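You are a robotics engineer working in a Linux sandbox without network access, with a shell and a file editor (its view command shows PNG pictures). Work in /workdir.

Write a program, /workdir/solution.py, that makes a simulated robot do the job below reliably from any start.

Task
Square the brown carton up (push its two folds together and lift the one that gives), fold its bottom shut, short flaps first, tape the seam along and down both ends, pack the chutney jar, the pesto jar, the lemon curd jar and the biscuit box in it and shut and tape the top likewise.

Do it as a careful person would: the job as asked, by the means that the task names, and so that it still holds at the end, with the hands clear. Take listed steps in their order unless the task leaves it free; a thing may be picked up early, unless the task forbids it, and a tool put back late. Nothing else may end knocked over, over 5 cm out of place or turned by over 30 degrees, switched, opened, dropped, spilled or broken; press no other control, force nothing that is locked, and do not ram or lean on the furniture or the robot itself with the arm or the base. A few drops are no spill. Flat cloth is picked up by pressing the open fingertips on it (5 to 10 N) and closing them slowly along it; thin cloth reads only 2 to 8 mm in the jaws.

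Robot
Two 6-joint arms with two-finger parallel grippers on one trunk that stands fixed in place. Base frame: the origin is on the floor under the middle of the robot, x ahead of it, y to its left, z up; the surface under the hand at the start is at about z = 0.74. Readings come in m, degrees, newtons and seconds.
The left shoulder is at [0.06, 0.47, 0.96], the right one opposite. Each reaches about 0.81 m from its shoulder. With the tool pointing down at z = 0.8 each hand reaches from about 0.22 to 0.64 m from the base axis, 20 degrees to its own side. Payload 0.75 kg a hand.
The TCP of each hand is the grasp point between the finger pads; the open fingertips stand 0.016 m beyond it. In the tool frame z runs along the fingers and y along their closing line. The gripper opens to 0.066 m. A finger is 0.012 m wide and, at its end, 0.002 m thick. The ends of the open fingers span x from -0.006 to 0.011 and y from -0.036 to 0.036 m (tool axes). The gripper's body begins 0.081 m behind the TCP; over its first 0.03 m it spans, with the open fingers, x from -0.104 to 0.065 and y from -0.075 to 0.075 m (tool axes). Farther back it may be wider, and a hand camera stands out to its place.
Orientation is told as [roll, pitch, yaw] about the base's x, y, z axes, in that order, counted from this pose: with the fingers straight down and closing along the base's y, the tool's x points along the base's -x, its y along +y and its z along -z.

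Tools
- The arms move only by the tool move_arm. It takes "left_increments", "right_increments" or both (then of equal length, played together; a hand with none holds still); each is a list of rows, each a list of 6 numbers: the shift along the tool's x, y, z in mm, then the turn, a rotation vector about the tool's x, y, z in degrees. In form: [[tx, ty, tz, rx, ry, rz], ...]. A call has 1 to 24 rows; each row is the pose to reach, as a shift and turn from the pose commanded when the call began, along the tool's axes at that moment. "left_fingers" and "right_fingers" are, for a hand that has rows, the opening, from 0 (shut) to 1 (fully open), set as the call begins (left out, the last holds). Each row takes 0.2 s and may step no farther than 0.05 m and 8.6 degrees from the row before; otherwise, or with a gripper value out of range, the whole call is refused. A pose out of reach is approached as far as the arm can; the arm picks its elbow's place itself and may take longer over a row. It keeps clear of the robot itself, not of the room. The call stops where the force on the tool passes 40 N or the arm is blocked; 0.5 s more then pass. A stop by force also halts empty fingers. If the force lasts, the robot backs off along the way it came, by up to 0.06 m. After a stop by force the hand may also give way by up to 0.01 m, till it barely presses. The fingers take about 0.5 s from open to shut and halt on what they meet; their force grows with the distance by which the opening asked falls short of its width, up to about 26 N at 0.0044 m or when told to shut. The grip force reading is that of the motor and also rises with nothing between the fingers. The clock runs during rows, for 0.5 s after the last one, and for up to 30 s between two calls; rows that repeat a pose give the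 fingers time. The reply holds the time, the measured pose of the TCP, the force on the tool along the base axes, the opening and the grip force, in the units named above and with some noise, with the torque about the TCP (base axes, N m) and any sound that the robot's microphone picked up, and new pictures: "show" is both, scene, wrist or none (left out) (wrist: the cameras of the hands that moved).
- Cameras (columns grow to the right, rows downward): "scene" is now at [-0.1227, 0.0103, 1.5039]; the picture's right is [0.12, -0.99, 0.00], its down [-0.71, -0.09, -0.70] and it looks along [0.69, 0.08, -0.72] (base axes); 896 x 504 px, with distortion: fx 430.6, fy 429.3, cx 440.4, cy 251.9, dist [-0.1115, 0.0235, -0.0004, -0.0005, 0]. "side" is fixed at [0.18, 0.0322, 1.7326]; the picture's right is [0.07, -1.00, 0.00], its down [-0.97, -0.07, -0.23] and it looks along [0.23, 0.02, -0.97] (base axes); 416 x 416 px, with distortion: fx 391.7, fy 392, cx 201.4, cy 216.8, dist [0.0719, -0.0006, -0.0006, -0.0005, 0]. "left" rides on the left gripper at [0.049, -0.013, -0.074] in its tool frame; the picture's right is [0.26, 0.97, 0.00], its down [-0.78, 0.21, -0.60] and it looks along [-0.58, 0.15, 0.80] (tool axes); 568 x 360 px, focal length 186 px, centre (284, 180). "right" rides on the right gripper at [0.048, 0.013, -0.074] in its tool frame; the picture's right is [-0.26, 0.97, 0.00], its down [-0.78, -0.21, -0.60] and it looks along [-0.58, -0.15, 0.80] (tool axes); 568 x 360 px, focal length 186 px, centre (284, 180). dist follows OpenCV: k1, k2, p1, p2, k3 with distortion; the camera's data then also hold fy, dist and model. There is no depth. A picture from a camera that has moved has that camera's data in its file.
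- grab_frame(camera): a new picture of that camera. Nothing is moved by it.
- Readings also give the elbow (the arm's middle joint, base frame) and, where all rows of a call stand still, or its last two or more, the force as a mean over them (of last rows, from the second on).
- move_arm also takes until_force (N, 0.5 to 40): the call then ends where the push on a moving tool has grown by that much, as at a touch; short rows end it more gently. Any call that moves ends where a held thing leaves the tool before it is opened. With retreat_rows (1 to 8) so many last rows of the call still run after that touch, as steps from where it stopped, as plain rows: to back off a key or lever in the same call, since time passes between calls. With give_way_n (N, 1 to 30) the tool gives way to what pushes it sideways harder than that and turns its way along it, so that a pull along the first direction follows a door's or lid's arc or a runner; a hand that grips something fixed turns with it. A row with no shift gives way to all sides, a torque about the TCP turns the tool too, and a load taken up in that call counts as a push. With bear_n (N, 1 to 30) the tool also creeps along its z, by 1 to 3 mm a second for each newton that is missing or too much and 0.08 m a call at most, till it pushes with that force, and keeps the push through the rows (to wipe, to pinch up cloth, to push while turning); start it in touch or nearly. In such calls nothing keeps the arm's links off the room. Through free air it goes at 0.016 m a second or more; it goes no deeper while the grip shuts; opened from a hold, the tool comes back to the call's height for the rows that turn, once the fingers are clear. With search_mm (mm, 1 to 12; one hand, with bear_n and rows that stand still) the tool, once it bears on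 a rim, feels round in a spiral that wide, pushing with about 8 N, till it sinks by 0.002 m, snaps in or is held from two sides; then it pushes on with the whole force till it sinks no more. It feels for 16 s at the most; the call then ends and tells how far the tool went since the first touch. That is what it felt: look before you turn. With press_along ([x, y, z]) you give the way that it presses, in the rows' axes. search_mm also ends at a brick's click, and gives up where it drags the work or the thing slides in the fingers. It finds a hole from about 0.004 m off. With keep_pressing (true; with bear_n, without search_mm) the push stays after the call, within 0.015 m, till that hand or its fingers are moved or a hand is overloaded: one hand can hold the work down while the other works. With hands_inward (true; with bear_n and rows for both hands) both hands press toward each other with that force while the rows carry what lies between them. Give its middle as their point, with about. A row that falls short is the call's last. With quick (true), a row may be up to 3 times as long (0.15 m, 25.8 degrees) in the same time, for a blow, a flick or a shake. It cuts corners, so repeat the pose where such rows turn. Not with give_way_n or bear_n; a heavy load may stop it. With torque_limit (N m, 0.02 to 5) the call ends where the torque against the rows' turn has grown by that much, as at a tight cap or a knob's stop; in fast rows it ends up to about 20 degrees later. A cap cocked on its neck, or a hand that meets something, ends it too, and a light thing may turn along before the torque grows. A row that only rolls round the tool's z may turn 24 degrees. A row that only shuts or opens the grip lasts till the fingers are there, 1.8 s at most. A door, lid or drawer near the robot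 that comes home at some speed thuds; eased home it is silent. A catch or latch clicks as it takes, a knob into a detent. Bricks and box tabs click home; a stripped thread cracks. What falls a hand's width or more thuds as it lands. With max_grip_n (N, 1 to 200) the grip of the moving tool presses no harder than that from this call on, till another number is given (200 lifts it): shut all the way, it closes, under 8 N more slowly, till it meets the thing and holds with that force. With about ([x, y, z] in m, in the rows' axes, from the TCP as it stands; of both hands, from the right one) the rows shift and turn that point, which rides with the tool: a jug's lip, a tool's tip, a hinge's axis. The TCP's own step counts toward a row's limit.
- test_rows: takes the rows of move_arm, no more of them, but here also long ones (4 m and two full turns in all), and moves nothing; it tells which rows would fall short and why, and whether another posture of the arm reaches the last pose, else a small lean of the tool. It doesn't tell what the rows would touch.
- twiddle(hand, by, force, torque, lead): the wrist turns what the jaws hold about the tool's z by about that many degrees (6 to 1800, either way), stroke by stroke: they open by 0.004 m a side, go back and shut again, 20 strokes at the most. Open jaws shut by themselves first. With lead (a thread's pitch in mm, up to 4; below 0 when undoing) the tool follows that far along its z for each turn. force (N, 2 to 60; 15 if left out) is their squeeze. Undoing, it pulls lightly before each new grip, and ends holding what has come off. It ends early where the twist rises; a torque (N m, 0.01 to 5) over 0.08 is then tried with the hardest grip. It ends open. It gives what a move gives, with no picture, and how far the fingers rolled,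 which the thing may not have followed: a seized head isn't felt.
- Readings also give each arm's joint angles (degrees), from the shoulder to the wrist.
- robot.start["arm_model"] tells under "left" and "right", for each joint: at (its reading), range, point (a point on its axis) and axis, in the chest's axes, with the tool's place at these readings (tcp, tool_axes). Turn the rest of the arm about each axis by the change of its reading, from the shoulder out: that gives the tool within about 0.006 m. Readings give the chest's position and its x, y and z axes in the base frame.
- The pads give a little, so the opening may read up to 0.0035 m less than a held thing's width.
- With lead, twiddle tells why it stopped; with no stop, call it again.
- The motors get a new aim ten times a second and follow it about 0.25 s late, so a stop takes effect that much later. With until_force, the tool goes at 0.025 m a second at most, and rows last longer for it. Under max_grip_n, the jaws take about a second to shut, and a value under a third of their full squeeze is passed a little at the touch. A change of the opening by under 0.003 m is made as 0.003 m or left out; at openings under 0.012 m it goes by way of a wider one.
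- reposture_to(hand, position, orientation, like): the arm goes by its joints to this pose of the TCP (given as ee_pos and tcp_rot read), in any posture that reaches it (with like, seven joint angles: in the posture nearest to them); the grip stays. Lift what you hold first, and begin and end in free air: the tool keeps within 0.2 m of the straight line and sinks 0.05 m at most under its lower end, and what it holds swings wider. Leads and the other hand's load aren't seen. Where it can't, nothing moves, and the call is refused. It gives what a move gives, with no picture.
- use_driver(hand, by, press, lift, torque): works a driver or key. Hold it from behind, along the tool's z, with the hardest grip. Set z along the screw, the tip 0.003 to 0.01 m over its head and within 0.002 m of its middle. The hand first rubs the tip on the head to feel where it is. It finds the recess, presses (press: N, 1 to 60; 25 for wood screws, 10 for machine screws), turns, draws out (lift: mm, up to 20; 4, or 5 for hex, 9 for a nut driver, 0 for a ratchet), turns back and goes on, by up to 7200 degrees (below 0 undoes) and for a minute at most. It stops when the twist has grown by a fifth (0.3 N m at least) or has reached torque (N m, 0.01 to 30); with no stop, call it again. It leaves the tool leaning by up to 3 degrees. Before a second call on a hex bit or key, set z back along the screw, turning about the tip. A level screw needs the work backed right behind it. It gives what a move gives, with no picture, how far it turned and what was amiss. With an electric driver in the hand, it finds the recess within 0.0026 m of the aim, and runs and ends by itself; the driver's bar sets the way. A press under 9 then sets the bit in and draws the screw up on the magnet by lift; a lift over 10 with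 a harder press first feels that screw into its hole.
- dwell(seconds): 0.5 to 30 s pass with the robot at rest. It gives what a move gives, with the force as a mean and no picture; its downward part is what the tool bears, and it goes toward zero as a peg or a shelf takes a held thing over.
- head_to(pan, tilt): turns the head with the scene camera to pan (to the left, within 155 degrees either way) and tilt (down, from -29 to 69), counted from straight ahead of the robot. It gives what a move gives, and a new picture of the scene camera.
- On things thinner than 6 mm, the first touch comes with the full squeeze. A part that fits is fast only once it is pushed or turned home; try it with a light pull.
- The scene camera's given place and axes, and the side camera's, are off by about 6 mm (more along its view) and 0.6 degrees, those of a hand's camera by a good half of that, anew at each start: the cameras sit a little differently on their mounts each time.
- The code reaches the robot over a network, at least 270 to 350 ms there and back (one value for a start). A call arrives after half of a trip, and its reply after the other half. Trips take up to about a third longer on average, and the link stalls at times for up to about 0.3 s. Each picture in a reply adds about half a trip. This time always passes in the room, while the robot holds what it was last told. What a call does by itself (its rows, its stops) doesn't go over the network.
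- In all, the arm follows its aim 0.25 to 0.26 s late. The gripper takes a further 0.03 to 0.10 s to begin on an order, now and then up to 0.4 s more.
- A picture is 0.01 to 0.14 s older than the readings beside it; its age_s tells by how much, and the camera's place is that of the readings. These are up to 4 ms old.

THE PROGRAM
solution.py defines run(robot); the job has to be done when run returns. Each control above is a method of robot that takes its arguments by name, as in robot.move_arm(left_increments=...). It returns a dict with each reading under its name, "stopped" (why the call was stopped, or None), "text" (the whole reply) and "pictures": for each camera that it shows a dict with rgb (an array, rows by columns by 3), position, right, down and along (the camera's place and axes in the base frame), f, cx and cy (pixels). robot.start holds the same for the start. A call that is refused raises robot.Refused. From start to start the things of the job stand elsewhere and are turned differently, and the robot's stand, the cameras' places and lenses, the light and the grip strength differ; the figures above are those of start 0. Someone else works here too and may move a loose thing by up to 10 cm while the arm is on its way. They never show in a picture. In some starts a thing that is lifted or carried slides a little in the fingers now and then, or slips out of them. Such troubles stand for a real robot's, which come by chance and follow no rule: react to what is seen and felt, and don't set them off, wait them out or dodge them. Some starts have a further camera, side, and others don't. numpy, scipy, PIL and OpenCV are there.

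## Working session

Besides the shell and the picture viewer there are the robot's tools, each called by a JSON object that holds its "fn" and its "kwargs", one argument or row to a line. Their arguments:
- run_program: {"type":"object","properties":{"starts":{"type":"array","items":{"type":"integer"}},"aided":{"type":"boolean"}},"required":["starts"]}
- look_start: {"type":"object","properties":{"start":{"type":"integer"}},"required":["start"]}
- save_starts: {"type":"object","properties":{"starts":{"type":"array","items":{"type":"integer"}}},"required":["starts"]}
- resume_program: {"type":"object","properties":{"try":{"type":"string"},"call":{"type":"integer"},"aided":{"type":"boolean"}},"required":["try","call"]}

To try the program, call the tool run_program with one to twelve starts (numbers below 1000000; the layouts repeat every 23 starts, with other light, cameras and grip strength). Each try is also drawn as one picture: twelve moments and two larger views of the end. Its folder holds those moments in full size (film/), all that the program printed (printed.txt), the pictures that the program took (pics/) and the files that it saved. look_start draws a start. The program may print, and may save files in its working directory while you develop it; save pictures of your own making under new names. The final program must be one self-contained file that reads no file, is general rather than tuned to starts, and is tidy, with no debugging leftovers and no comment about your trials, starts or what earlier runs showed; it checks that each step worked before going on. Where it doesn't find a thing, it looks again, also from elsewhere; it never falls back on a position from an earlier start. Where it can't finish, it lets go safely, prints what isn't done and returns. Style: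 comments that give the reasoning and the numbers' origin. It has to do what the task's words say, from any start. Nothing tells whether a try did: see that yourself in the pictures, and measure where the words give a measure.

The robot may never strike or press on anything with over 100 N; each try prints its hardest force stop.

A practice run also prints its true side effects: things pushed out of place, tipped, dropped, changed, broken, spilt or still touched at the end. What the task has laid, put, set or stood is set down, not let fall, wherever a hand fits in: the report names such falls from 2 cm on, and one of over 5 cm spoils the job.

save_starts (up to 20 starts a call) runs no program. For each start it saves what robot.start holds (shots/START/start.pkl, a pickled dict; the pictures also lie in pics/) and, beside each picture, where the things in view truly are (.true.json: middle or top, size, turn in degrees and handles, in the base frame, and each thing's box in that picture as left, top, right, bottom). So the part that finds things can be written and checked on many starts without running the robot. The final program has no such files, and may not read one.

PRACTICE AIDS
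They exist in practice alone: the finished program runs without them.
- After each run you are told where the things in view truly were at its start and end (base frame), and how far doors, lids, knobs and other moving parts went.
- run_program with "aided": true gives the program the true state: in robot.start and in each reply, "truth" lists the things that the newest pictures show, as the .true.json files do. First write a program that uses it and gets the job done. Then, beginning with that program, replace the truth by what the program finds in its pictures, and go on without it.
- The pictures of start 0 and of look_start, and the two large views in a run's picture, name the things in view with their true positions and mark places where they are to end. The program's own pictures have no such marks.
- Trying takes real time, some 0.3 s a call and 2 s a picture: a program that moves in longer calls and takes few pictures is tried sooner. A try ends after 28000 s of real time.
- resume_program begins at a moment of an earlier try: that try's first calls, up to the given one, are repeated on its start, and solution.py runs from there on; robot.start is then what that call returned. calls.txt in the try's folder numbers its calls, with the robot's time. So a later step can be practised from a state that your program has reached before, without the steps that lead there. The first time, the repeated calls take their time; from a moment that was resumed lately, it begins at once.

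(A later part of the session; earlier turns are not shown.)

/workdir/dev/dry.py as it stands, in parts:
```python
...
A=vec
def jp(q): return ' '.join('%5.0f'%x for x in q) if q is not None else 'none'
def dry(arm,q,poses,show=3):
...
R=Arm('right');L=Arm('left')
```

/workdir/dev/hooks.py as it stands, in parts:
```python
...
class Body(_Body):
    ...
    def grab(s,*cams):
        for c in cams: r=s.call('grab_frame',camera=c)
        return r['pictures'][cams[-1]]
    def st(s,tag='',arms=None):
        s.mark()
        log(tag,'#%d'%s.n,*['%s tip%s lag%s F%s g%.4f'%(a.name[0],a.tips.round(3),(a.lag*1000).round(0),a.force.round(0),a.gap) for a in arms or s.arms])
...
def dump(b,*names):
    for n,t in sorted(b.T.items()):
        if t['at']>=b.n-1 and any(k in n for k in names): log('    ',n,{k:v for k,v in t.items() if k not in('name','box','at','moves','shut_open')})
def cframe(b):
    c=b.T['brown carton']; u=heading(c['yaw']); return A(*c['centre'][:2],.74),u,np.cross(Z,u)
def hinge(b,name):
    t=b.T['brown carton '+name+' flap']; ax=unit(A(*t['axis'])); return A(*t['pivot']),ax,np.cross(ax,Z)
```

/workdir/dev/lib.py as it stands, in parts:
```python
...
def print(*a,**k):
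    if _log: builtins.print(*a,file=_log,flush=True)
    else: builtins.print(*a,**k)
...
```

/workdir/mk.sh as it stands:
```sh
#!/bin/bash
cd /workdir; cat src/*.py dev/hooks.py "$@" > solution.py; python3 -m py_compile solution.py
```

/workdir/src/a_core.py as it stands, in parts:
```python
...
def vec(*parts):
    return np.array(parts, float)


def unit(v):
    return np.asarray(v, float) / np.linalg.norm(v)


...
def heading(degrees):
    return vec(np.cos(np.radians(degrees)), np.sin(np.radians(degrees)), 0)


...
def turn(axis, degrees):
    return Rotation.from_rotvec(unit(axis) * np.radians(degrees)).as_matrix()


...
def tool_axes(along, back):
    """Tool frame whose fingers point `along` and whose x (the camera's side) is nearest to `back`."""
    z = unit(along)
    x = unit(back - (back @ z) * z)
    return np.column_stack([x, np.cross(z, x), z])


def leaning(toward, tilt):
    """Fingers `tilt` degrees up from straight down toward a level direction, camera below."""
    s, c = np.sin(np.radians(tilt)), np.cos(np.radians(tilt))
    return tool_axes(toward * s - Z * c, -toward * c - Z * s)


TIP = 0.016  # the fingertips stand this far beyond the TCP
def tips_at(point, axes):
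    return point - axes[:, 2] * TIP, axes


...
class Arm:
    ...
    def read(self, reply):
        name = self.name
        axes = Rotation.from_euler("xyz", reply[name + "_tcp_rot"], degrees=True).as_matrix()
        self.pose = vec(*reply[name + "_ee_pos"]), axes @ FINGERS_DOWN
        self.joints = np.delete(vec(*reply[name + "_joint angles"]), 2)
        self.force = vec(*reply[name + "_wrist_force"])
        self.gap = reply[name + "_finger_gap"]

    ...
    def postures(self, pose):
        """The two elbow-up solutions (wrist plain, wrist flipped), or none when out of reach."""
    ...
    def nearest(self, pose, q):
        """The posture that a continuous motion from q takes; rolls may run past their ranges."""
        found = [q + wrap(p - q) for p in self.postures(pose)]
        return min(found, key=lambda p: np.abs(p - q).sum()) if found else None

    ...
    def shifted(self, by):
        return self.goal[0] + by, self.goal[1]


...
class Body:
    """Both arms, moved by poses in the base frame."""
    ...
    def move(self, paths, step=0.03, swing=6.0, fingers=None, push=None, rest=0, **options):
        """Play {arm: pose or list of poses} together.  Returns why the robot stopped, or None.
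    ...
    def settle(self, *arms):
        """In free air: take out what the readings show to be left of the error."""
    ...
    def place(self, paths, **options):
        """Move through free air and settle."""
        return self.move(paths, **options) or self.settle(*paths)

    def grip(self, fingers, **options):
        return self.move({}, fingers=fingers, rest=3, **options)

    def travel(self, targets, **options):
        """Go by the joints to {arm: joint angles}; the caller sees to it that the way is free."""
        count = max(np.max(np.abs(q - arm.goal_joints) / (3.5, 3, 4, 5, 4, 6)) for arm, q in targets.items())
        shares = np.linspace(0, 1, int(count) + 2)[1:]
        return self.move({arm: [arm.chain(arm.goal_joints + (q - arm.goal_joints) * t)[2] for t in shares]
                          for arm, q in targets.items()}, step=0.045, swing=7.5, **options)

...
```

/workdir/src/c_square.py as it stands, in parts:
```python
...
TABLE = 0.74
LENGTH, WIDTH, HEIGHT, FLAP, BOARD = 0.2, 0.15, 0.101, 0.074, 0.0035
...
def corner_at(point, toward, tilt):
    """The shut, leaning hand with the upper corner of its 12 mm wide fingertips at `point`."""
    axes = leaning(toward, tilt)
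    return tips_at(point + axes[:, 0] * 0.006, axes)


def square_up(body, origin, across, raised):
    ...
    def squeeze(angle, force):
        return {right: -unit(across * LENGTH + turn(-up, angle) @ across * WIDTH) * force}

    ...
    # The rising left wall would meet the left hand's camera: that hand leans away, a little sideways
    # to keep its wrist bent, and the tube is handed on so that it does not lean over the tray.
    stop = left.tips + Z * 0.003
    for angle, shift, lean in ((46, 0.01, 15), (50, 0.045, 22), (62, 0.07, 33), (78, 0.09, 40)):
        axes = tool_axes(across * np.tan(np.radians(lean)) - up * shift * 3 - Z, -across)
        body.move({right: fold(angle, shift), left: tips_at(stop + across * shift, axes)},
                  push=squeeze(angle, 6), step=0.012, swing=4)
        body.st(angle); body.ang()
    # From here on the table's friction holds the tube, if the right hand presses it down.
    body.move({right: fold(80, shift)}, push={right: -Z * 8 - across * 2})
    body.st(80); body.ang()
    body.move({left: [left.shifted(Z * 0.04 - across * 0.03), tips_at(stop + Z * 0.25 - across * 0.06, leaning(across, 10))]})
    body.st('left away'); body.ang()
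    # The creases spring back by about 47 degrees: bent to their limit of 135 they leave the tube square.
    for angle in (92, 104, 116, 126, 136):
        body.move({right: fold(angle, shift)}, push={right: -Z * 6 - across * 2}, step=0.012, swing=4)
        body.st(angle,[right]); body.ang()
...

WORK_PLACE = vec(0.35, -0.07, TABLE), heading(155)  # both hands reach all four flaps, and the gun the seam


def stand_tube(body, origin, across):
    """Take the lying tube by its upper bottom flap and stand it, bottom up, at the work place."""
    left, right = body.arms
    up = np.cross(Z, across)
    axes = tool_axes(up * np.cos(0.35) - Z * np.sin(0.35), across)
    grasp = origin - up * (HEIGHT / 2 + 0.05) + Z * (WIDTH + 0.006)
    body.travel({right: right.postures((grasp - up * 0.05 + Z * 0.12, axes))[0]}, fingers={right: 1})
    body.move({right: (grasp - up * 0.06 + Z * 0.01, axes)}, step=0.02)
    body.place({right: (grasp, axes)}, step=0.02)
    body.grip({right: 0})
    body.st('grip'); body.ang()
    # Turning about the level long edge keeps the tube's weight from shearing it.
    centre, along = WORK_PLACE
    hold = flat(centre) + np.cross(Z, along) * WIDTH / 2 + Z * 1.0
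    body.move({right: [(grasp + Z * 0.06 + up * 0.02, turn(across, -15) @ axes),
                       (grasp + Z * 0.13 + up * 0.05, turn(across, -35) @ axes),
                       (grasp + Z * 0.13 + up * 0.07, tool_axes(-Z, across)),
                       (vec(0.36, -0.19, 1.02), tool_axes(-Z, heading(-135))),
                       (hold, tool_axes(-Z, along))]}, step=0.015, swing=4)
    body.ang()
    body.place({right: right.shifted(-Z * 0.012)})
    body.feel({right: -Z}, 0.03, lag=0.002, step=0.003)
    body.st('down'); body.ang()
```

```bash
cd /workdir && ./L
```

```text
/workdir/runs/046_start0/ 02:49
2 6 #27 r tip[ 0.47  -0.308  0.752] lag[ 1.  0. -0.] F[-6. -4.  3.] g0.0000
 #28 lw=2 | c [0.381, -0.071, 0.742] -70.0 0 
6 12 #29 r tip[ 0.468 -0.307  0.761] lag[2. 0. 1.] F[10. -8. -5.] g0.0000
 #30 lw=3 | c [0.38, -0.07, 0.744] -71.0 1 
10 18 #31 r tip[ 0.464 -0.305  0.772] lag[ 5. -0.  1.] F[  9. -13.  -4.] g0.0000
 #32 lw=9 | c [0.378, -0.069, 0.742] -72.0 0 
14 21 #33 r tip[ 0.465 -0.303  0.784] lag[ 4. -1. -1.] F[ 12. -16.  -2.] g0.0000
 #34 lw=14 | c [0.378, -0.069, 0.742] -72.0 0 
21 12 #35 r tip[ 0.464 -0.298  0.8  ] lag[ 3. -0.  1.] F[10. -9. -3.] g0.0000
 #36 lw=20 | c [0.378, -0.069, 0.742] -72.0 0 
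32 7 #37 r tip[ 0.461 -0.288  0.826] lag[2. 1. 1.] F[11. -5. -3.] g0.0000
 #38 lw=29 | c [0.378, -0.07, 0.744] -72.0 1 
44 6 #39 r tip[ 0.453 -0.268  0.851] lag[ 3. -1.  1.] F[ 9. -3. -1.] g0.0000
 #40 lw=44 | c [0.378, -0.071, 0.742] -72.0 0 
46 #41 l tip[0.354 0.023 0.742] lag[ 1. -6.  3.] F[-9. 17.  8.] g0.0000 r tip[ 0.455 -0.27   0.855] lag[ 3. -5.  1.] F[ 0. -2. -3.] g0.0000
 #42 lw=44 | c [0.381, -0.074, 0.743] -72.0 1 
50 #43 l tip[ 0.369 -0.012  0.744] lag[-1. -5.  1.] F[-8. 10.  4.] g0.0000 r tip[ 0.465 -0.296  0.863] lag[ 2. -5.  0.] F[ 2. -2. -3.] g0.0000
 #44 lw=50 | c [0.396, -0.109, 0.743] -72.0 0 
62 #45 l tip[ 0.38  -0.037  0.745] lag[-3. -3.  0.] F[1. 2. 7.] g0.0000 r tip[ 0.465 -0.295  0.88 ] lag[ 2. -5.  2.] F[ 2. -2. -4.] g0.0000
 #46 lw=64 | c [0.407, -0.134, 0.744] -72.0 1 
78 #47 l tip[ 0.387 -0.056  0.746] lag[-4. -3. -0.] F[-5.  8.  7.] g0.0000 r tip[ 0.456 -0.275  0.895] lag[ 4. -7.  1.] F[ 1. -1. -4.] g0.0000
 #48 lw=82 | c [0.415, -0.154, 0.746] -72.0 2 
80 #49 l tip[ 0.388 -0.056  0.746] lag[-4. -2. -0.] F[-5.  7.  5.] g0.0000 r tip[ 0.457 -0.278  0.895] lag[1. 1. 2.] F[ 0. -0. -2.] g0.0000
 #50 lw=80 | c [0.415, -0.154, 0.746] -72.0 2 
left away #51 l tip[0.331 0.08  0.996] lag[-1.  1. -0.] F[ 1. -1. -4.] g0.0000 r tip[ 0.456 -0.274  0.896] lag[ 3. -3.  1.] F[-2. -0. -1.] g0.0000
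 #52 lw=24 | c [0.405, -0.067, 0.742] -67.0 0 
92 #53 r tip[ 0.441 -0.245  0.895] lag[ 6. -3.  6.] F[-8. -4.  0.] g0.0000
 #54 lw=24 | c [0.405, -0.067, 0.742] -67.0 0 
104 #55 r tip[ 0.43  -0.215  0.891] lag[ 6. -4.  5.] F[-6. -5. -1.] g0.0000
 #56 lw=24 | c [0.405, -0.067, 0.742] -67.0 0 
116 #57 r tip[ 0.419 -0.187  0.88 ] lag[ 7. -4.  6.] F[-6. -5. -2.] g0.0000
 #58 lw=24 | c [0.405, -0.067, 0.742] -67.0 0 
126 #59 r tip[ 0.411 -0.166  0.866] lag[ 6. -4.  7.] F[-7. -6. -0.] g0.0000
 #60 lw=24 | c [0.405, -0.067, 0.742] -67.0 0 
136 #61 r tip[ 0.404 -0.148  0.85 ] lag[ 6. -4.  6.] F[-5. -6. -0.] g0.0000
 #62 lw=24 | c [0.405, -0.067, 0.742] -67.0 0 
squared #65 lw=24 | c [0.405, -0.067, 0.742] -67.0 0 
```

```bash
cd /workdir && ls runs/046_start0/pics | tr '\n' ' '; python3 dev/mont.py last scene 1.6 3 380,130,700,400 6:12
```

```text
012_scene.json 012_scene.png 036_scene.json 036_scene.png 038_scene.json 038_scene.png 040_scene.json 040_scene.png 042_scene.json 042_scene.png 044_scene.json 044_scene.png 046_scene.json 046_scene.png 048_scene.json 048_scene.png 050_scene.json 050_scene.png 052_scene.json 052_scene.png 054_scene.json 054_scene.png 056_scene.json 056_scene.png 058_scene.json 058_scene.png 060_scene.json 060_scene.png 062_scene.json 062_scene.png 064_scene.json 064_scene.png 066_scene.json 066_scene.png 068_scene.json 068_scene.png 070_scene.json 070_scene.png 073_scene.json 073_scene.png /workdir/runs/046_start0 6 (1536, 864)
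```

View /workdir/v/m.png

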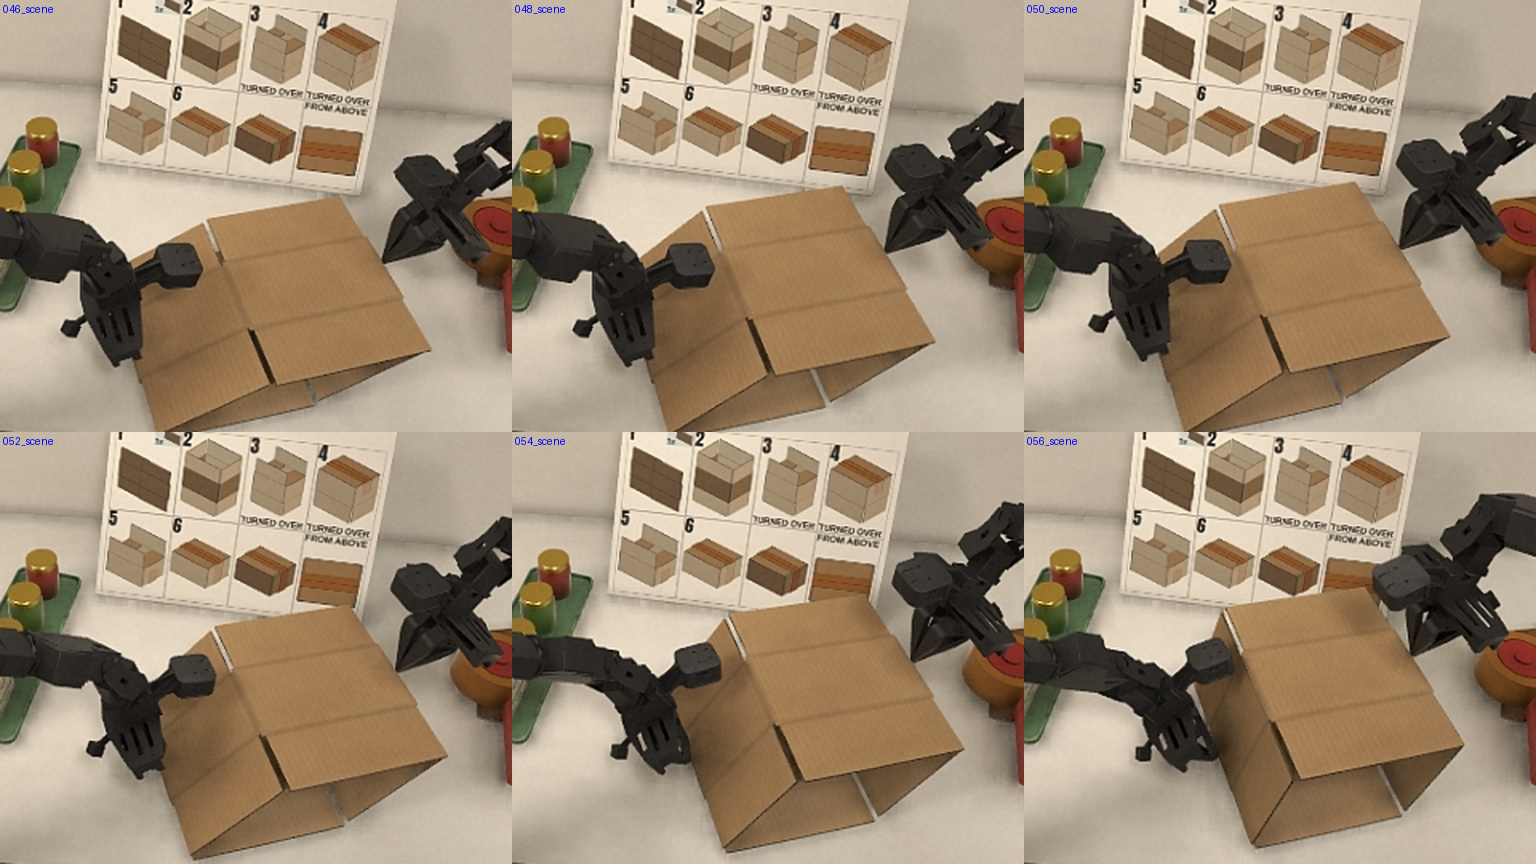

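```bash
cd /workdir && python3 dev/mont.py last scene 2.2 3 470,170,690,400 12:15
```

```text
/workdir/runs/046_start0 3 (1452, 506)
```

View /workdir/v/m.png

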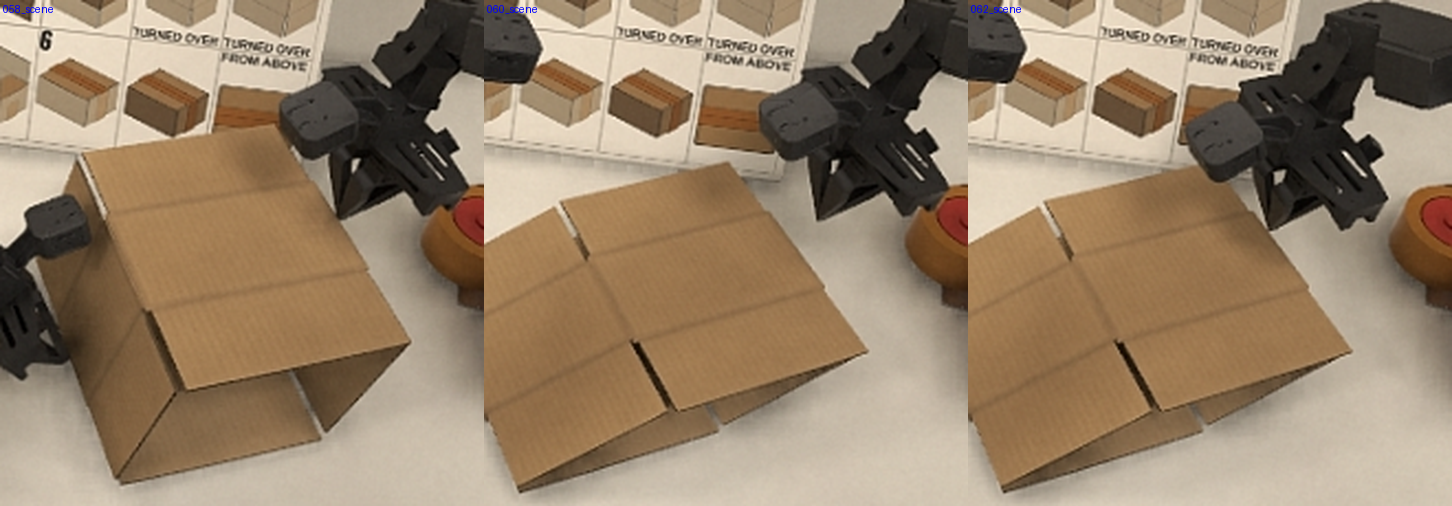

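```bash
cd /workdir
cat dev/dry.py; python3 - <<'E'
s=open('/workdir/src/c_square.py').read()
old=s[s.index("    # From here on the table's friction"):s.index("WORK_PLACE =")]
new='''    body.move({right: [fold(angle, shift) for angle in (66, 54, 42, 32)]}, push=squeeze(50, 3), step=0.012, swing=4)
    body.move({right: right.shifted(across * 0.02), left: left.shifted(Z * 0.04 - across * 0.02)}, push={right: np.zeros(3)})
    body.move({right: right.shifted(Z * 0.1), left: tips_at(stop + Z * 0.25 - across * 0.04, leaning(across, 10))})
    return True


'''
s=s.replace(old,new)
open('/workdir/src/c_square.py','w').write(s)
E
cat > dev/p1r.py <<'E'
def run(robot):
    b=Body(robot,resume=("046",48)); L,R=b.arms
    import inspect
    o,u,v=cframe(b); u=heading(-70)
    # tail of square_up
    ang=78; up=np.cross(Z,u)
    crease=R.goal[0]+R.goal[1][:,2]*TIP-R.goal[1][:,0]*.006-turn(-up,78)@u*WIDTH
    fold=lambda a: corner_at(crease+turn(-up,a)@u*WIDTH,-u,np.interp(a,(20,50,90,135),(42,25,3,-12)))
    stop=L.tips-u*.09
    b.move({R:[fold(a) for a in (66,54,42,32)]},push={R:-unit(u*LENGTH+turn(-up,50)@u*WIDTH)*3},step=.012,swing=4); b.ang('back')
    b.move({R: R.shifted(u * 0.02), L: L.shifted(Z * 0.04 - u * 0.02)}, push={R: np.zeros(3)})
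    b.move({R: R.shifted(Z * 0.1), L: tips_at(stop + Z * 0.25 - u * 0.04, leaning(u, 10))})
    b.ang('rest'); b.st(); dump(b,'bottom')
E
./mk.sh dev/p1r.py
```

```text
import glob
for f in sorted(glob.glob('/workdir/src/*.py')): exec(open(f).read())
np.set_printoptions(precision=3,suppress=True,linewidth=200)
A=vec
def jp(q): return ' '.join('%5.0f'%x for x in q) if q is not None else 'none'
def dry(arm,q,poses,show=3):
    cur=arm.chain(q)[2]; k=0; worst=(999,999,0)
    for p in poses:
        n=int(max(np.linalg.norm(p[0]-cur[0])/.03,np.linalg.norm(rotvec(cur[1].T@p[1]))/6))+1
        for s in between(cur,p,n):
            q2=arm.nearest(s,q)
            if q2 is None: print('unreachable',s[0]); return None
            worst=(min(worst[0],room(q2)),min(worst[1],abs(q2[4])),max(worst[2],np.abs(q2-q).max())); q=q2; k+=1
            if show and k%show==0: print('  ',jp(q),s[0])
        cur=p
    print('end',jp(q),'room %.0f minq5 %.0f maxstep %.0f'%worst); return q
def low(arm,q):
    p,R=arm.chain(q)[2]
    pts=[A(0,y,.016) for y in(-.036,.036)]+[A(x,y,z) for x,y,z in((0,.075,-.085),(0,-.075,-.085),(-.104,0,-.085),(-.104,0,-.125),(.065,0,-.08))]
    P=np.array([p+R@t for t in pts]); return P[P[:,2].argmin()]
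def jdry(arm,q0,q1):
    for t in np.linspace(0,1,7): q=q0+(q1-q0)*t; print('  ',jp(q),arm.chain(q)[2][0],'low',low(arm,q))
R=Arm('right');L=Arm('left')
```

{"fn": "resume_program", "kwargs": {
  "try": "046_start0",
  "call": 48,
  "aided": true
}}

```text
start 0: the program ran to its end; ended at 66 s after 5 calls; force stops 0; side effects: none; picture: runs/047_start0/film.png
truly, at the start (base frame, m): brown carton middle [0.358, 0.006, 0.742], turned -72.0 degrees; chutney jar middle [0.684, 0.192, 0.778], turned 73.0 degrees; brown carton inside top [0.316, -0.008, 0.818], turned -72.0 degrees; pesto jar middle [0.605, 0.204, 0.778], turned 82.0 degrees; lemon curd jar middle [0.526, 0.217, 0.778], turned 91.0 degrees; biscuit box middle [0.447, 0.229, 0.774], turned 81.0 degrees; brown carton back bottom flap middle [0.319, -0.164, 0.751], turned to 0.0 degrees (shut 90.0, open 0.0); brown carton back wall middle [0.404, -0.137, 0.751], turned to 178.0 degrees (shut 90.0, open 0.0); brown carton front bottom flap middle [0.274, -0.021, 0.742], turned to 0.0 degrees (shut 90.0, open 0.0); brown carton left bottom flap middle [0.27, 0.004, 0.748], turned to 0.0 degrees (shut 90.0, open 0.0); brown carton left wall middle [0.351, 0.03, 0.748], turned to 2.0 degrees (shut 90.0, open 0.0); brown carton back top flap middle [0.488, -0.11, 0.751], turned to 0.0 degrees (shut 90.0, open 0.0); brown carton front top flap middle [0.443, 0.033, 0.742], turned to 0.0 degrees (shut 90.0, open 0.0); brown carton left top flap middle [0.432, 0.055, 0.748], turned to 0.0 degrees (shut 90.0, open 0.0); pantry tray middle [0.558, 0.212, 0.746], turned 81.0 degrees
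truly, at the end (base frame, m): brown carton middle [0.413, -0.154, 0.742], turned -73.0 degrees; chutney jar middle [0.684, 0.192, 0.778], turned 73.0 degrees; brown carton inside top [0.37, -0.167, 0.818], turned -73.0 degrees; pesto jar middle [0.605, 0.204, 0.778], turned 82.0 degrees; lemon curd jar middle [0.526, 0.217, 0.778], turned 91.0 degrees; biscuit box middle [0.447, 0.229, 0.774], turned 81.0 degrees; brown carton back wall middle [0.452, -0.278, 0.82], turned to 150.3 degrees (shut 90.0, open 0.0); brown carton right wall middle [0.463, -0.312, 0.779], turned to 29.7 degrees (shut 90.0, open 0.0); brown carton back top flap middle [0.537, -0.251, 0.82], turned to 0.0 degrees (shut 90.0, open 0.0); red tape gun middle [0.528, -0.489, 0.769], turned -14.0 degrees; brown carton right top flap middle [0.544, -0.287, 0.779], turned to 0.0 degrees (shut 90.0, open 0.0); brown carton back bottom flap middle [0.367, -0.304, 0.82], turned to 0.0 degrees (shut 90.0, open 0.0); brown carton right bottom flap middle [0.381, -0.337, 0.779], turned to 0.0 degrees (shut 90.0, open 0.0); brown carton left wall middle [0.402, -0.119, 0.783], turned to 29.7 degrees (shut 90.0, open 0.0); brown carton left top flap middle [0.483, -0.094, 0.783], turned to 0.0 degrees (shut 90.0, open 0.0); brown carton left bottom flap middle [0.321, -0.145, 0.783], turned to 0.0 degrees (shut 90.0, open 0.0)
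truly, parts that move: brown carton back bottom flap turns from 90 (shut) to 0 (open) degrees: 0 at the start, 0 to 0 on the way, 0 at the end; brown carton back wall turns from 90 (shut) to 0 (open) degrees: 178 at the start, 98.3 to 178 on the way, 150.3 at the end; brown carton front bottom flap turns from 90 (shut) to 0 (open) degrees: 0 at the start, 0 to 0 on the way, 0 at the end; brown carton left bottom flap turns from 90 (shut) to 0 (open) degrees: 0 at the start, 0 to 0 on the way, 0 at the end; brown carton left wall turns from 90 (shut) to 0 (open) degrees: 2 at the start, 2 to 81.7 on the way, 29.7 at the end; brown carton back top flap turns from 90 (shut) to 0 (open) degrees: 0 at the start, 0 to 0 on the way, 0 at the end; brown carton front top flap turns from 90 (shut) to 0 (open) degrees: 0 at the start, 0 to 0 on the way, 0 at the end; brown carton left top flap turns from 90 (shut) to 0 (open) degrees: 0 at the start, 0 to 0 on the way, 0 at the end
```

```bash
cd /workdir && ./L; head -12 runs/047_start0/calls.txt | cut -c1-150; tail -12 runs/047_start0/calls.txt | cut -c1-150
```

```text
/workdir/runs/047_start0/ 02:56
back #50 lw=33 | c [0.413, -0.154, 0.744] -73.0 1 
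rest #53 lw=30 | c [0.413, -0.154, 0.742] -73.0 0 
 #53 l tip[0.346 0.066 0.996] lag[-3. -0. -0.] F[ 1. -0. -4.] g0.0000 r tip[ 0.5   -0.393  0.927] lag[ 0.  2. -0.] F[ 0. -0. -5.] g0.0000
     brown carton back bottom flap {'centre': [0.367, -0.304, 0.82], 'handles': [[0.348, -0.344, 0.82]], 'axis': [0.3, -0.95, 0.0], 'pivot': [0.404, -0.293, 0.82], 'now': 0.0}
     brown carton left bottom flap {'centre': [0.321, -0.145, 0.783], 'handles': [[0.299, -0.174, 0.794]], 'axis': [0.26, -0.83, 0.5], 'pivot': [0.358, -0.133, 0.783], 'now': 0.0}
     brown carton right bottom flap {'centre': [0.381, -0.337, 0.779], 'handles': [[0.347, -0.326, 0.767]], 'axis': [-0.26, 0.83, -0.5], 'pivot': [0.418, -0.326, 0.779], 'now': 0.0}
1 0.9 s reposture_to
2 2.0 s reposture_to
3 6.9 s move_arm
4 8.0 s move_arm
5 9.7 s move_arm
6 12.8 s move_arm
7 14.2 s move_arm
8 14.5 s grab_frame
9 16.7 s move_arm
10 18.0 s move_arm
11 19.1 s move_arm
12 20.2 s move_arm
42 51.9 s grab_frame
43 53.5 s move_arm
44 53.9 s grab_frame
45 55.5 s move_arm
46 55.8 s grab_frame
47 57.4 s move_arm
48 57.8 s grab_frame
49 61.2 s move_arm
50 61.6 s grab_frame
51 63.2 s move_arm
52 65.9 s move_arm
53 66.2 s grab_frame
```

```bash
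cd /workdir && cat dev/lay.py | head -20; python3 - <<'E'
s=open('/workdir/src/c_square.py').read()
old=s[s.index("WORK_PLACE ="):]
new='''WORK_PLACE = vec(0.35, -0.07, TABLE), heading(155)  # both hands reach all four flaps, and the gun the seam
RIM = TABLE + FLAP + HEIGHT  # height of the upper creases while the tube stands on its lower flaps


def pinch(crease, outward, angle, back, radius=0.05):
    """The hand that holds a flap by its free edge, `angle` degrees inward from upright."""
    flap = turn(np.cross(outward, Z), angle) @ Z
    return crease + flap * radius, tool_axes(-flap, back)


def long_flaps(body, centre, along, corner, spread):
    """Both hands' poses on the long flaps of a tube whose corner angle is `corner`, 90 being square.

    They hold toward opposite corners, so that bringing them together squares the tube.
    """
    side = np.cross(Z, along)
    half = turn(Z, corner) @ along * WIDTH / 2
    return {body.right: pinch(centre + half + along * 0.02, side, -spread, along),
            body.left: pinch(centre - half - along * 0.04, -side, -spread, -along)}


def stand_tube(body, crease, across, corner):
    """Take the lying tube by its upper bottom flap, stand it bottom up and bend it square."""
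    left, right = body.arms
    up = np.cross(Z, across)
    axes = tool_axes(up * np.cos(0.35) - Z * np.sin(0.35), across)
    grasp = crease + across * 0.02 - up * 0.05
    body.travel({right: right.postures((grasp - up * 0.03 + Z * 0.12, axes))[0]}, fingers={right: 0.65})
    body.move({right: (grasp - up * 0.055 + Z * 0.012, axes)}, step=0.02)
    body.place({right: (grasp, axes)}, step=0.02)
    body.grip({right: 0})
    body.st('grip'); body.ang()

    def held(x, y, bearing, corner, spread, height=0.02):
        return long_flaps(body, vec(x, y, RIM + height), heading(bearing), corner, spread)

    # Turning about the level long edge keeps the tube's weight from shearing it.
    hung = held(0.31, -0.12, -112, corner, 0)
    body.move({right: [(grasp + Z * 0.07 + up * 0.01, turn(across, -15) @ axes),
                       (grasp + Z * 0.15 + up * 0.02, turn(across, -35) @ axes),
                       (grasp + Z * 0.18 + up * 0.02, tool_axes(-Z, across)), hung[right]]}, step=0.015, swing=4)
    body.settle(right)
    body.ang('hung'); dump(body,'front bottom','back bottom')
    above = hung[left][0] + Z * 0.06 + Y * 0.02, hung[left][1]
    body.travel({left: left.nearest(above, left.goal_joints)}, fingers={left: 0.65})
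    body.move({left: (hung[left][0] + Z * 0.045, hung[left][1])})
    body.place({left: hung[left]}, step=0.015)
    body.grip({left: 0})
    body.st('both'); body.ang()
    # The creases spring back by about 47 degrees: bent to their limit of 135 they leave the tube square.
    for stage in ((0.32, -0.10, -135, 60, 5), (0.33, -0.08, -160, 90, 20), (0.34, -0.07, -185, 115, 40),
                  (0.35, -0.07, -205, 136, 50), (0.35, -0.07, -205, 112, 50), (0.35, -0.07, -205, 90, 50),
                  (0.35, -0.07, -205, 90, 25, 0.003)):
        body.move(held(*stage), step=0.01, swing=4)
        body.st(stage[3]); body.ang()
'''
s=s.replace(old,new)
open('/workdir/src/c_square.py','w').write(s)
E
cat > dev/t.py <<'E'
exec(open('/workdir/dev/dry.py').read())
class B: left=L; right=R
def held(x, y, bearing, corner, spread, height=0.02): return long_flaps(B, vec(x, y, RIM + height), heading(bearing), corner, spread)
st=[held(*s) for s in ((0.31, -0.12, -112, 30, 0),(0.32, -0.10, -135, 60, 5), (0.33, -0.08, -160, 90, 20), (0.34, -0.07, -185, 115, 40),(0.35, -0.07, -205, 136, 50), (0.35, -0.07, -205, 112, 50), (0.35, -0.07, -205, 90, 50),(0.35, -0.07, -205, 90, 25, 0.003))]
across=heading(-73); up=np.cross(Z,across); crease=A(.404,-.293,.82)
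axes = tool_axes(up * np.cos(0.35) - Z * np.sin(0.35), across); grasp = crease + across * 0.02 - up * 0.05
q=R.postures((grasp - up * 0.03 + Z * 0.12, axes))[0]; print(jp(q))
q=dry(R,q,[(grasp - up * 0.055 + Z * 0.012, axes),(grasp,axes)],0)
q=dry(R,q,[(grasp + Z * 0.07 + up * 0.01, turn(across, -15) @ axes),(grasp + Z * 0.15 + up * 0.02, turn(across, -35) @ axes),(grasp + Z * 0.18 + up * 0.02, tool_axes(-Z, across)), st[0][R]],4)
for s in st[1:]: q=dry(R,q,[s[R]],0)
print('left'); q=L.postures(st[0][L])[0]; print(jp(q))
for s in st[1:]: q=dry(L,q,[s[L]],0)
E
python3 dev/t.py
```

```text
import json,glob,numpy as np,cv2
def truth(s):
    T={}
    for f in sorted(glob.glob(f'/workdir/shots/{s}/pics/*.true.json')):
        d=json.load(open(f))
        for t in (d if isinstance(d,list) else d.get('things',d)): T[t['name']]=t
    return T
if __name__=='__main__':
  S=330; W=np.full((4*S*3//4+20,6*S*4//5*1+100,3),255,np.uint8)
  tiles=[]
  for s in range(23):
    T=truth(s); im=np.full((200,330,3),255,np.uint8)
    px=lambda p:(int(165-p[1]*280),int(230-p[0]*280))
    for x in np.arange(.2,.81,.1): cv2.line(im,px((x,-.6)),px((x,.6)),(230,230,230))
    for y in np.arange(-.5,.51,.1): cv2.line(im,px((.1,y)),px((.8,y)),(230,230,230) if abs(y)>.01 else (150,150,150))
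    def rect(c,a,b,yaw,col):
        u=np.array([np.cos(np.radians(yaw)),np.sin(np.radians(yaw))]); v=np.array([-u[1],u[0]])
        cv2.polylines(im,[np.array([px(np.array(c[:2])+u*i*a/2+v*j*b/2) for i,j in((1,1),(1,-1),(-1,-1),(-1,1))])],1,col)
    i=T['brown carton inside']; yaw=i['yaw']; u=np.array([np.cos(np.radians(yaw)),np.sin(np.radians(yaw))]); c={'centre':list((np.array(i['top'][:2])+.0445*np.array([-u[1],u[0]])).round(3))}
    rect(np.array(c['centre'][:2])+u*.075,.35,.249,yaw,(30,90,160))
   40   -18   166  -146    42    72
end    36    32   159  -162    81    94 room 8 minq5 53 maxstep 14
      31   -11   150  -127    14    47 [ 0.374 -0.323  0.91 ]
      28   -15   127    -8    39   -74 [ 0.381 -0.321  0.975]
      25    -3   107    -1    71   -81 [ 0.381 -0.321  0.995]
      34    -0   103     0    77   -56 [ 0.352 -0.275  0.994]
      45     2   102     0    76   -23 [ 0.313 -0.213  0.985]
end    45     2   102     0    76   -23 room 13 minq5 11 maxstep 68
end    44     7    96     5    77    -2 room 49 minq5 76 maxstep 5
end    37     7    99    20    69    11 room 50 minq5 69 maxstep 3
end    32    -1   118    45    46    10 room 60 minq5 46 maxstep 5
end    37    -6   131    67    23     6 room 47 minq5 23 maxstep 8
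end    41   -11   136    67    20     8 room 42 minq5 20 maxstep 3
end    46   -14   139    64    16    15 room 39 minq5 16 maxstep 7
end    51    -4   117     8    43    71 room 43 minq5 19 maxstep 24
left
   62    42    40    -0    98   -50
end    61    35    53    -1    87   -74 room 30 minq5 87 maxstep 6
end    57    21    78     5    61  -105 room 39 minq5 61 maxstep 7
end    45    19    90    40    50  -160 room 15 minq5 50 maxstep 10
end    40    31    76    53    68  -185 room -10 minq5 54 maxstep 8
end    37    36    69    52    72  -184 room -9 minq5 70 maxstep 4
end    36    42    57    51    76  -180 room -5 minq5 76 maxstep 11
end    44    49    36    24    87  -160 room -1 minq5 77 maxstep 6
```

```bash
cd /workdir && python3 - <<'E'
s=open('/workdir/src/c_square.py').read()
s=s.replace("-side, -spread, -along)}","-side, -spread, along)}")
old=s[s.index("    body.move({right: [(grasp + Z * 0.07"):s.index("    body.settle(right)")]
new='''    body.move({right: [(vec(0.37, -0.22, 0.89), turn(across, -10) @ axes),
                       (vec(0.37, -0.18, 0.97), turn(across, -35) @ axes),
                       (vec(0.35, -0.20, 1.00), tool_axes(-Z, heading(-85))), hung[right]]}, step=0.015, swing=4)
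'''
s=s.replace(old,new)
old=s[s.index("    for stage in ((0.32"):s.index("        body.move(held(*stage)")]
new='''    for stage in ((0.32, -0.10, -135, 60, 5), (0.33, -0.08, -155, 90, 20), (0.34, -0.07, -170, 115, 40),
                  (0.34, -0.07, -175, 136, 50), (0.34, -0.07, -175, 112, 50), (0.34, -0.07, -175, 90, 50),
                  (0.34, -0.07, -180, 90, 24), (0.35, -0.07, -205, 90, 24, 0.003)):
'''
s=s.replace(old,new)
open('/workdir/src/c_square.py','w').write(s)
t=open('/workdir/dev/t.py').read()
import re
t=re.sub(r"st=\[.*\n","st=[held(*s) for s in ((0.31, -0.12, -112, 30, 0),(0.32, -0.10, -135, 60, 5), (0.33, -0.08, -155, 90, 20), (0.34, -0.07, -170, 115, 40),(0.34, -0.07, -175, 136, 50), (0.34, -0.07, -175, 112, 50), (0.34, -0.07, -175, 90, 50),(0.34, -0.07, -180, 90, 24), (0.35, -0.07, -205, 90, 24, 0.003))]\n",t)
t=re.sub(r"q=dry\(R,q,\[\(grasp \+ Z \* 0.07.*\n","q=dry(R,q,[(vec(0.37, -0.22, 0.89), turn(across, -10) @ axes),(vec(0.37, -0.18, 0.97), turn(across, -35) @ axes),(vec(0.35, -0.20, 1.00), tool_axes(-Z, heading(-85))), st[0][R]],4)\n",t)
open('/workdir/dev/t.py','w').write(t)
E
python3 dev/t.py
```

```text
   40   -18   166  -146    42    72
end    36    32   159  -162    81    94 room 8 minq5 53 maxstep 14
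      52    10   147  -134    44    71 [ 0.368 -0.241  0.876]
      53    -1   129   -62    28    -3 [ 0.37  -0.196  0.938]
      50     0   109   -18    51   -45 [ 0.364 -0.186  0.979]
      44     6    95    -3    75   -52 [ 0.353 -0.197  0.996]
      44     4    98     0    78   -34 [ 0.328 -0.208  0.991]
end    45     2   102     0    76   -23 room 19 minq5 27 maxstep 24
end    44     7    96     5    77    -2 room 49 minq5 76 maxstep 5
end    36     9    95    21    72     6 room 49 minq5 72 maxstep 3
end    28     8   106    45    60    -3 room 56 minq5 60 maxstep 5
end    26    10   110    59    56   -13 room 60 minq5 56 maxstep 8
end    24     5   117    60    56   -15 room 61 minq5 56 maxstep 3
end    25     0   123    61    55   -17 room 55 minq5 55 maxstep 6
end    41    -0   109    22    57    31 room 57 minq5 52 maxstep 10
end    52    -4   116     8    44    72 room 62 minq5 44 maxstep 9
left
   62    42    40    -0    98   130
end    61    35    53    -1    87   106 room 30 minq5 87 maxstep 6
end    58    20    80     3    60    83 room 39 minq5 60 maxstep 6
end    52    12   100    32    36    41 room 52 minq5 36 maxstep 12
end    51    13   106    59    30    11 room 57 minq5 30 maxstep 16
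end    46    13   106    60    34     7 room 57 minq5 32 maxstep 2
end    42    15   102    59    37     6 room 55 minq5 37 maxstep 4
end    49    26    71    17    65    44 room 44 minq5 40 maxstep 12
end    45    49    34    23    88    21 room 21 minq5 68 maxstep 11
```

```bash
cd /workdir && cat > dev/p1r.py <<'E'
def run(robot):
    b=Body(robot,resume=("047",53)); L,R=b.arms
    o,u,v=cframe(b); p,ax,_=hinge(b,'back bottom')
    stand_tube(b,p,u,30); dump(b,'bottom'); b.grab('side')
E
./mk.sh dev/p1r.py
```

```text
(no output)
```

{"fn": "resume_program", "kwargs": {
  "try": "047_start0",
  "call": 53,
  "aided": true
}}

```text
start 0: the program ran to its end; ended at 126 s after 35 calls; force stops 0; side effects: none; picture: runs/048_start0/film.png
truly, at the start (base frame, m): brown carton middle [0.358, 0.006, 0.742], turned -72.0 degrees; chutney jar middle [0.684, 0.192, 0.778], turned 73.0 degrees; brown carton inside top [0.316, -0.008, 0.818], turned -72.0 degrees; pesto jar middle [0.605, 0.204, 0.778], turned 82.0 degrees; lemon curd jar middle [0.526, 0.217, 0.778], turned 91.0 degrees; biscuit box middle [0.447, 0.229, 0.774], turned 81.0 degrees; brown carton back bottom flap middle [0.319, -0.164, 0.751], turned to 0.0 degrees (shut 90.0, open 0.0); brown carton back wall middle [0.404, -0.137, 0.751], turned to 178.0 degrees (shut 90.0, open 0.0); brown carton front bottom flap middle [0.274, -0.021, 0.742], turned to 0.0 degrees (shut 90.0, open 0.0); brown carton left bottom flap middle [0.27, 0.004, 0.748], turned to 0.0 degrees (shut 90.0, open 0.0); brown carton left wall middle [0.351, 0.03, 0.748], turned to 2.0 degrees (shut 90.0, open 0.0); brown carton back top flap middle [0.488, -0.11, 0.751], turned to 0.0 degrees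 (shut 90.0, open 0.0); brown carton front top flap middle [0.443, 0.033, 0.742], turned to 0.0 degrees (shut 90.0, open 0.0); brown carton left top flap middle [0.432, 0.055, 0.748], turned to 0.0 degrees (shut 90.0, open 0.0); pantry tray middle [0.558, 0.212, 0.746], turned 81.0 degrees
truly, at the end (base frame, m): brown carton middle [0.414, -0.153, 0.742], turned -72.0 degrees; chutney jar middle [0.684, 0.192, 0.778], turned 73.0 degrees; brown carton inside top [0.372, -0.167, 0.818], turned -72.0 degrees; pesto jar middle [0.605, 0.204, 0.778], turned 82.0 degrees; lemon curd jar middle [0.526, 0.217, 0.778], turned 91.0 degrees; biscuit box middle [0.447, 0.229, 0.774], turned 81.0 degrees; brown carton left bottom flap middle [0.324, -0.149, 0.775], turned to 0.0 degrees (shut 90.0, open 0.0); brown carton left top flap middle [0.485, -0.096, 0.775], turned to 0.0 degrees (shut 90.0, open 0.0); brown carton left wall middle [0.404, -0.123, 0.775], turned to 23.2 degrees (shut 90.0, open 0.0); brown carton front bottom flap middle [0.33, -0.181, 0.742], turned to 0.0 degrees (shut 90.0, open 0.0); brown carton back bottom flap middle [0.372, -0.312, 0.805], turned to 0.2 degrees (shut 90.0, open 0.0); brown carton front top flap middle [0.499, -0.126, 0.742], turned to 0.0 degrees (shut 90.0, open 0.0); brown carton back wall middle [0.457, -0.284, 0.805], turned to 156.8 degrees (shut 90.0, open 0.0); brown carton right bottom flap middle [0.386, -0.341, 0.771], turned to 0.0 degrees (shut 90.0, open 0.0); brown carton back top flap middle [0.541, -0.257, 0.805], turned to 0.0 degrees (shut 90.0, open 0.0); pantry tray middle [0.558, 0.212, 0.746], turned 81.0 degrees
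truly, parts that move: brown carton back bottom flap turns from 90 (shut) to 0 (open) degrees: 0 at the start, 0 to 0.2 on the way, 0.2 at the end; brown carton back wall turns from 90 (shut) to 0 (open) degrees: 178 at the start, 98.3 to 178 on the way, 156.8 at the end; brown carton front bottom flap turns from 90 (shut) to 0 (open) degrees: 0 at the start, 0 to 0 on the way, 0 at the end; brown carton left bottom flap turns from 90 (shut) to 0 (open) degrees: 0 at the start, 0 to 0 on the way, 0 at the end; brown carton left wall turns from 90 (shut) to 0 (open) degrees: 2 at the start, 2 to 81.7 on the way, 23.2 at the end; brown carton back top flap turns from 90 (shut) to 0 (open) degrees: 0 at the start, 0 to 0 on the way, 0 at the end; brown carton front top flap turns from 90 (shut) to 0 (open) degrees: 0 at the start, 0 to 0 on the way, 0 at the end; brown carton left top flap turns from 90 (shut) to 0 (open) degrees: 0 at the start, 0 to 0 on the way, 0 at the end
```

```bash
cd /workdir && ./L; python3 dev/mont.py last scene 1.1 4 300,130,640,440 0:12
```

```text
/workdir/runs/048_start0/ 02:58
  [56] right hand out of reach, approached as far as the arm can: row 5 (row 5: the arm would meet the robot's body; short by 0.008 m and 0.0 degrees)
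grip #59 l tip[0.346 0.066 1.002] lag[-2.  0. -6.] F[ 1. -2. -1.] g0.0000 r tip[ 0.381 -0.316  0.835] lag[ -5.  -6. -21.] F[-2. -1. -0.] g0.0000
 #60 lw=23 | c [0.414, -0.153, 0.742] -72.0 0 
hung #64 lw=23 | c [0.414, -0.153, 0.742] -72.0 0 
     brown carton back bottom flap {'centre': [0.372, -0.312, 0.805], 'handles': [[0.354, -0.351, 0.805]], 'axis': [0.31, -0.95, 0.0], 'pivot': [0.409, -0.3, 0.805], 'now': 0.2}
     brown carton front bottom flap {'centre': [0.33, -0.181, 0.742], 'handles': [[0.291, -0.159, 0.742]], 'axis': [-0.31, 0.95, 0.0], 'pivot': [0.366, -0.169, 0.742], 'now': 0.0}
both #70 l tip[ 0.315 -0.009  0.969] lag[-0. -0. -0.] F[ 10. -16.   3.] g0.0000 r tip[ 0.313 -0.214  0.981] lag[ -0.   1. -12.] F[2. 2. 1.] g0.0000
 #71 lw=23 | c [0.414, -0.153, 0.742] -72.0 0 
60 #72 l tip[0.328 0.004 0.97 ] lag[-1. -1. -1.] F[  8. -14.   3.] g0.0000 r tip[ 0.328 -0.188  0.983] lag[ -1.  -0. -14.] F[-5. -5. -3.] g0.0000
 #73 lw=23 | c [0.414, -0.153, 0.742] -72.0 0 
90 #74 l tip[0.33  0.017 0.968] lag[ 0. -1. -1.] F[  6. -10.   1.] g0.0000 r tip[ 0.349 -0.166  0.982] lag[ -1.  -1. -15.] F[1. 0. 2.] g0.0000
 #75 lw=23 | c [0.414, -0.153, 0.742] -72.0 0 
115 #76 l tip[0.333 0.021 0.961] lag[-1. -1. -0.] F[ 6. -8. -1.] g0.0000 r tip[ 0.368 -0.158  0.976] lag[ -1.   2. -15.] F[8. 4. 1.] g0.0000
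 #77 lw=23 | c [0.414, -0.153, 0.742] -72.0 0 
136 #78 l tip[0.32  0.008 0.959] lag[-1. -2. -2.] F[1. 1. 3.] g0.0000 r tip[ 0.381 -0.147  0.972] lag[  0.   2. -15.] F[1. 1. 3.] g0.0000
 #79 lw=23 | c [0.414, -0.153, 0.742] -72.0 0 
112 #80 l tip[0.343 0.027 0.956] lag[ 0. -0.  0.] F[-5.  5.  1.] g0.0000 r tip[ 0.356 -0.165  0.973] lag[  0.   0. -16.] F[ 7.  3. -1.] g0.0000
 #81 lw=23 | c [0.414, -0.153, 0.742] -72.0 0 
90 #82 l tip[0.371 0.034 0.958] lag[-0. -0. -1.] F[-6.  4. -1.] g0.0000 r tip[ 0.33  -0.174  0.975] lag[ -1.   1. -19.] F[ 7.  3. -0.] g0.0000
 #83 lw=23 | c [0.414, -0.153, 0.742] -72.0 0 
90 #84 l tip[0.381 0.019 0.967] lag[-1. -1. -1.] F[-8.  8. -2.] g0.0000 r tip[ 0.323 -0.159  0.987] lag[ -3.  -0. -21.] F[-3. -4. -2.] g0.0000
 #85 lw=23 | c [0.414, -0.153, 0.742] -72.0 0 
90 #86 l tip[ 0.425 -0.006  0.949] lag[-1. -1. -0.] F[-12.  11.  -4.] g0.0000 r tip[ 0.295 -0.142  0.971] lag[ -1.  -0. -22.] F[5. 6. 1.] g0.0000
 #87 lw=23 | c [0.414, -0.153, 0.742] -72.0 0 
     brown carton back bottom flap {'centre': [0.372, -0.312, 0.805], 'handles': [[0.354, -0.351, 0.805]], 'axis': [0.31, -0.95, 0.0], 'pivot': [0.409, -0.3, 0.805], 'now': 0.2}
     brown carton front bottom flap {'centre': [0.33, -0.181, 0.742], 'handles': [[0.291, -0.159, 0.742]], 'axis': [-0.31, 0.95, 0.0], 'pivot': [0.366, -0.169, 0.742], 'now': 0.0}
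     brown carton left bottom flap {'centre': [0.324, -0.149, 0.775], 'handles': [[0.302, -0.179, 0.785]], 'axis': [0.28, -0.87, 0.39], 'pivot': [0.36, -0.137, 0.775], 'now': 0.0}
     brown carton right bottom flap {'centre': [0.386, -0.341, 0.771], 'handles': [[0.351, -0.329, 0.762]], 'axis': [-0.28, 0.87, -0.39], 'pivot': [0.422, -0.329, 0.771], 'now': 0.0}
/workdir/runs/048_start0 12 (1496, 1023)
```

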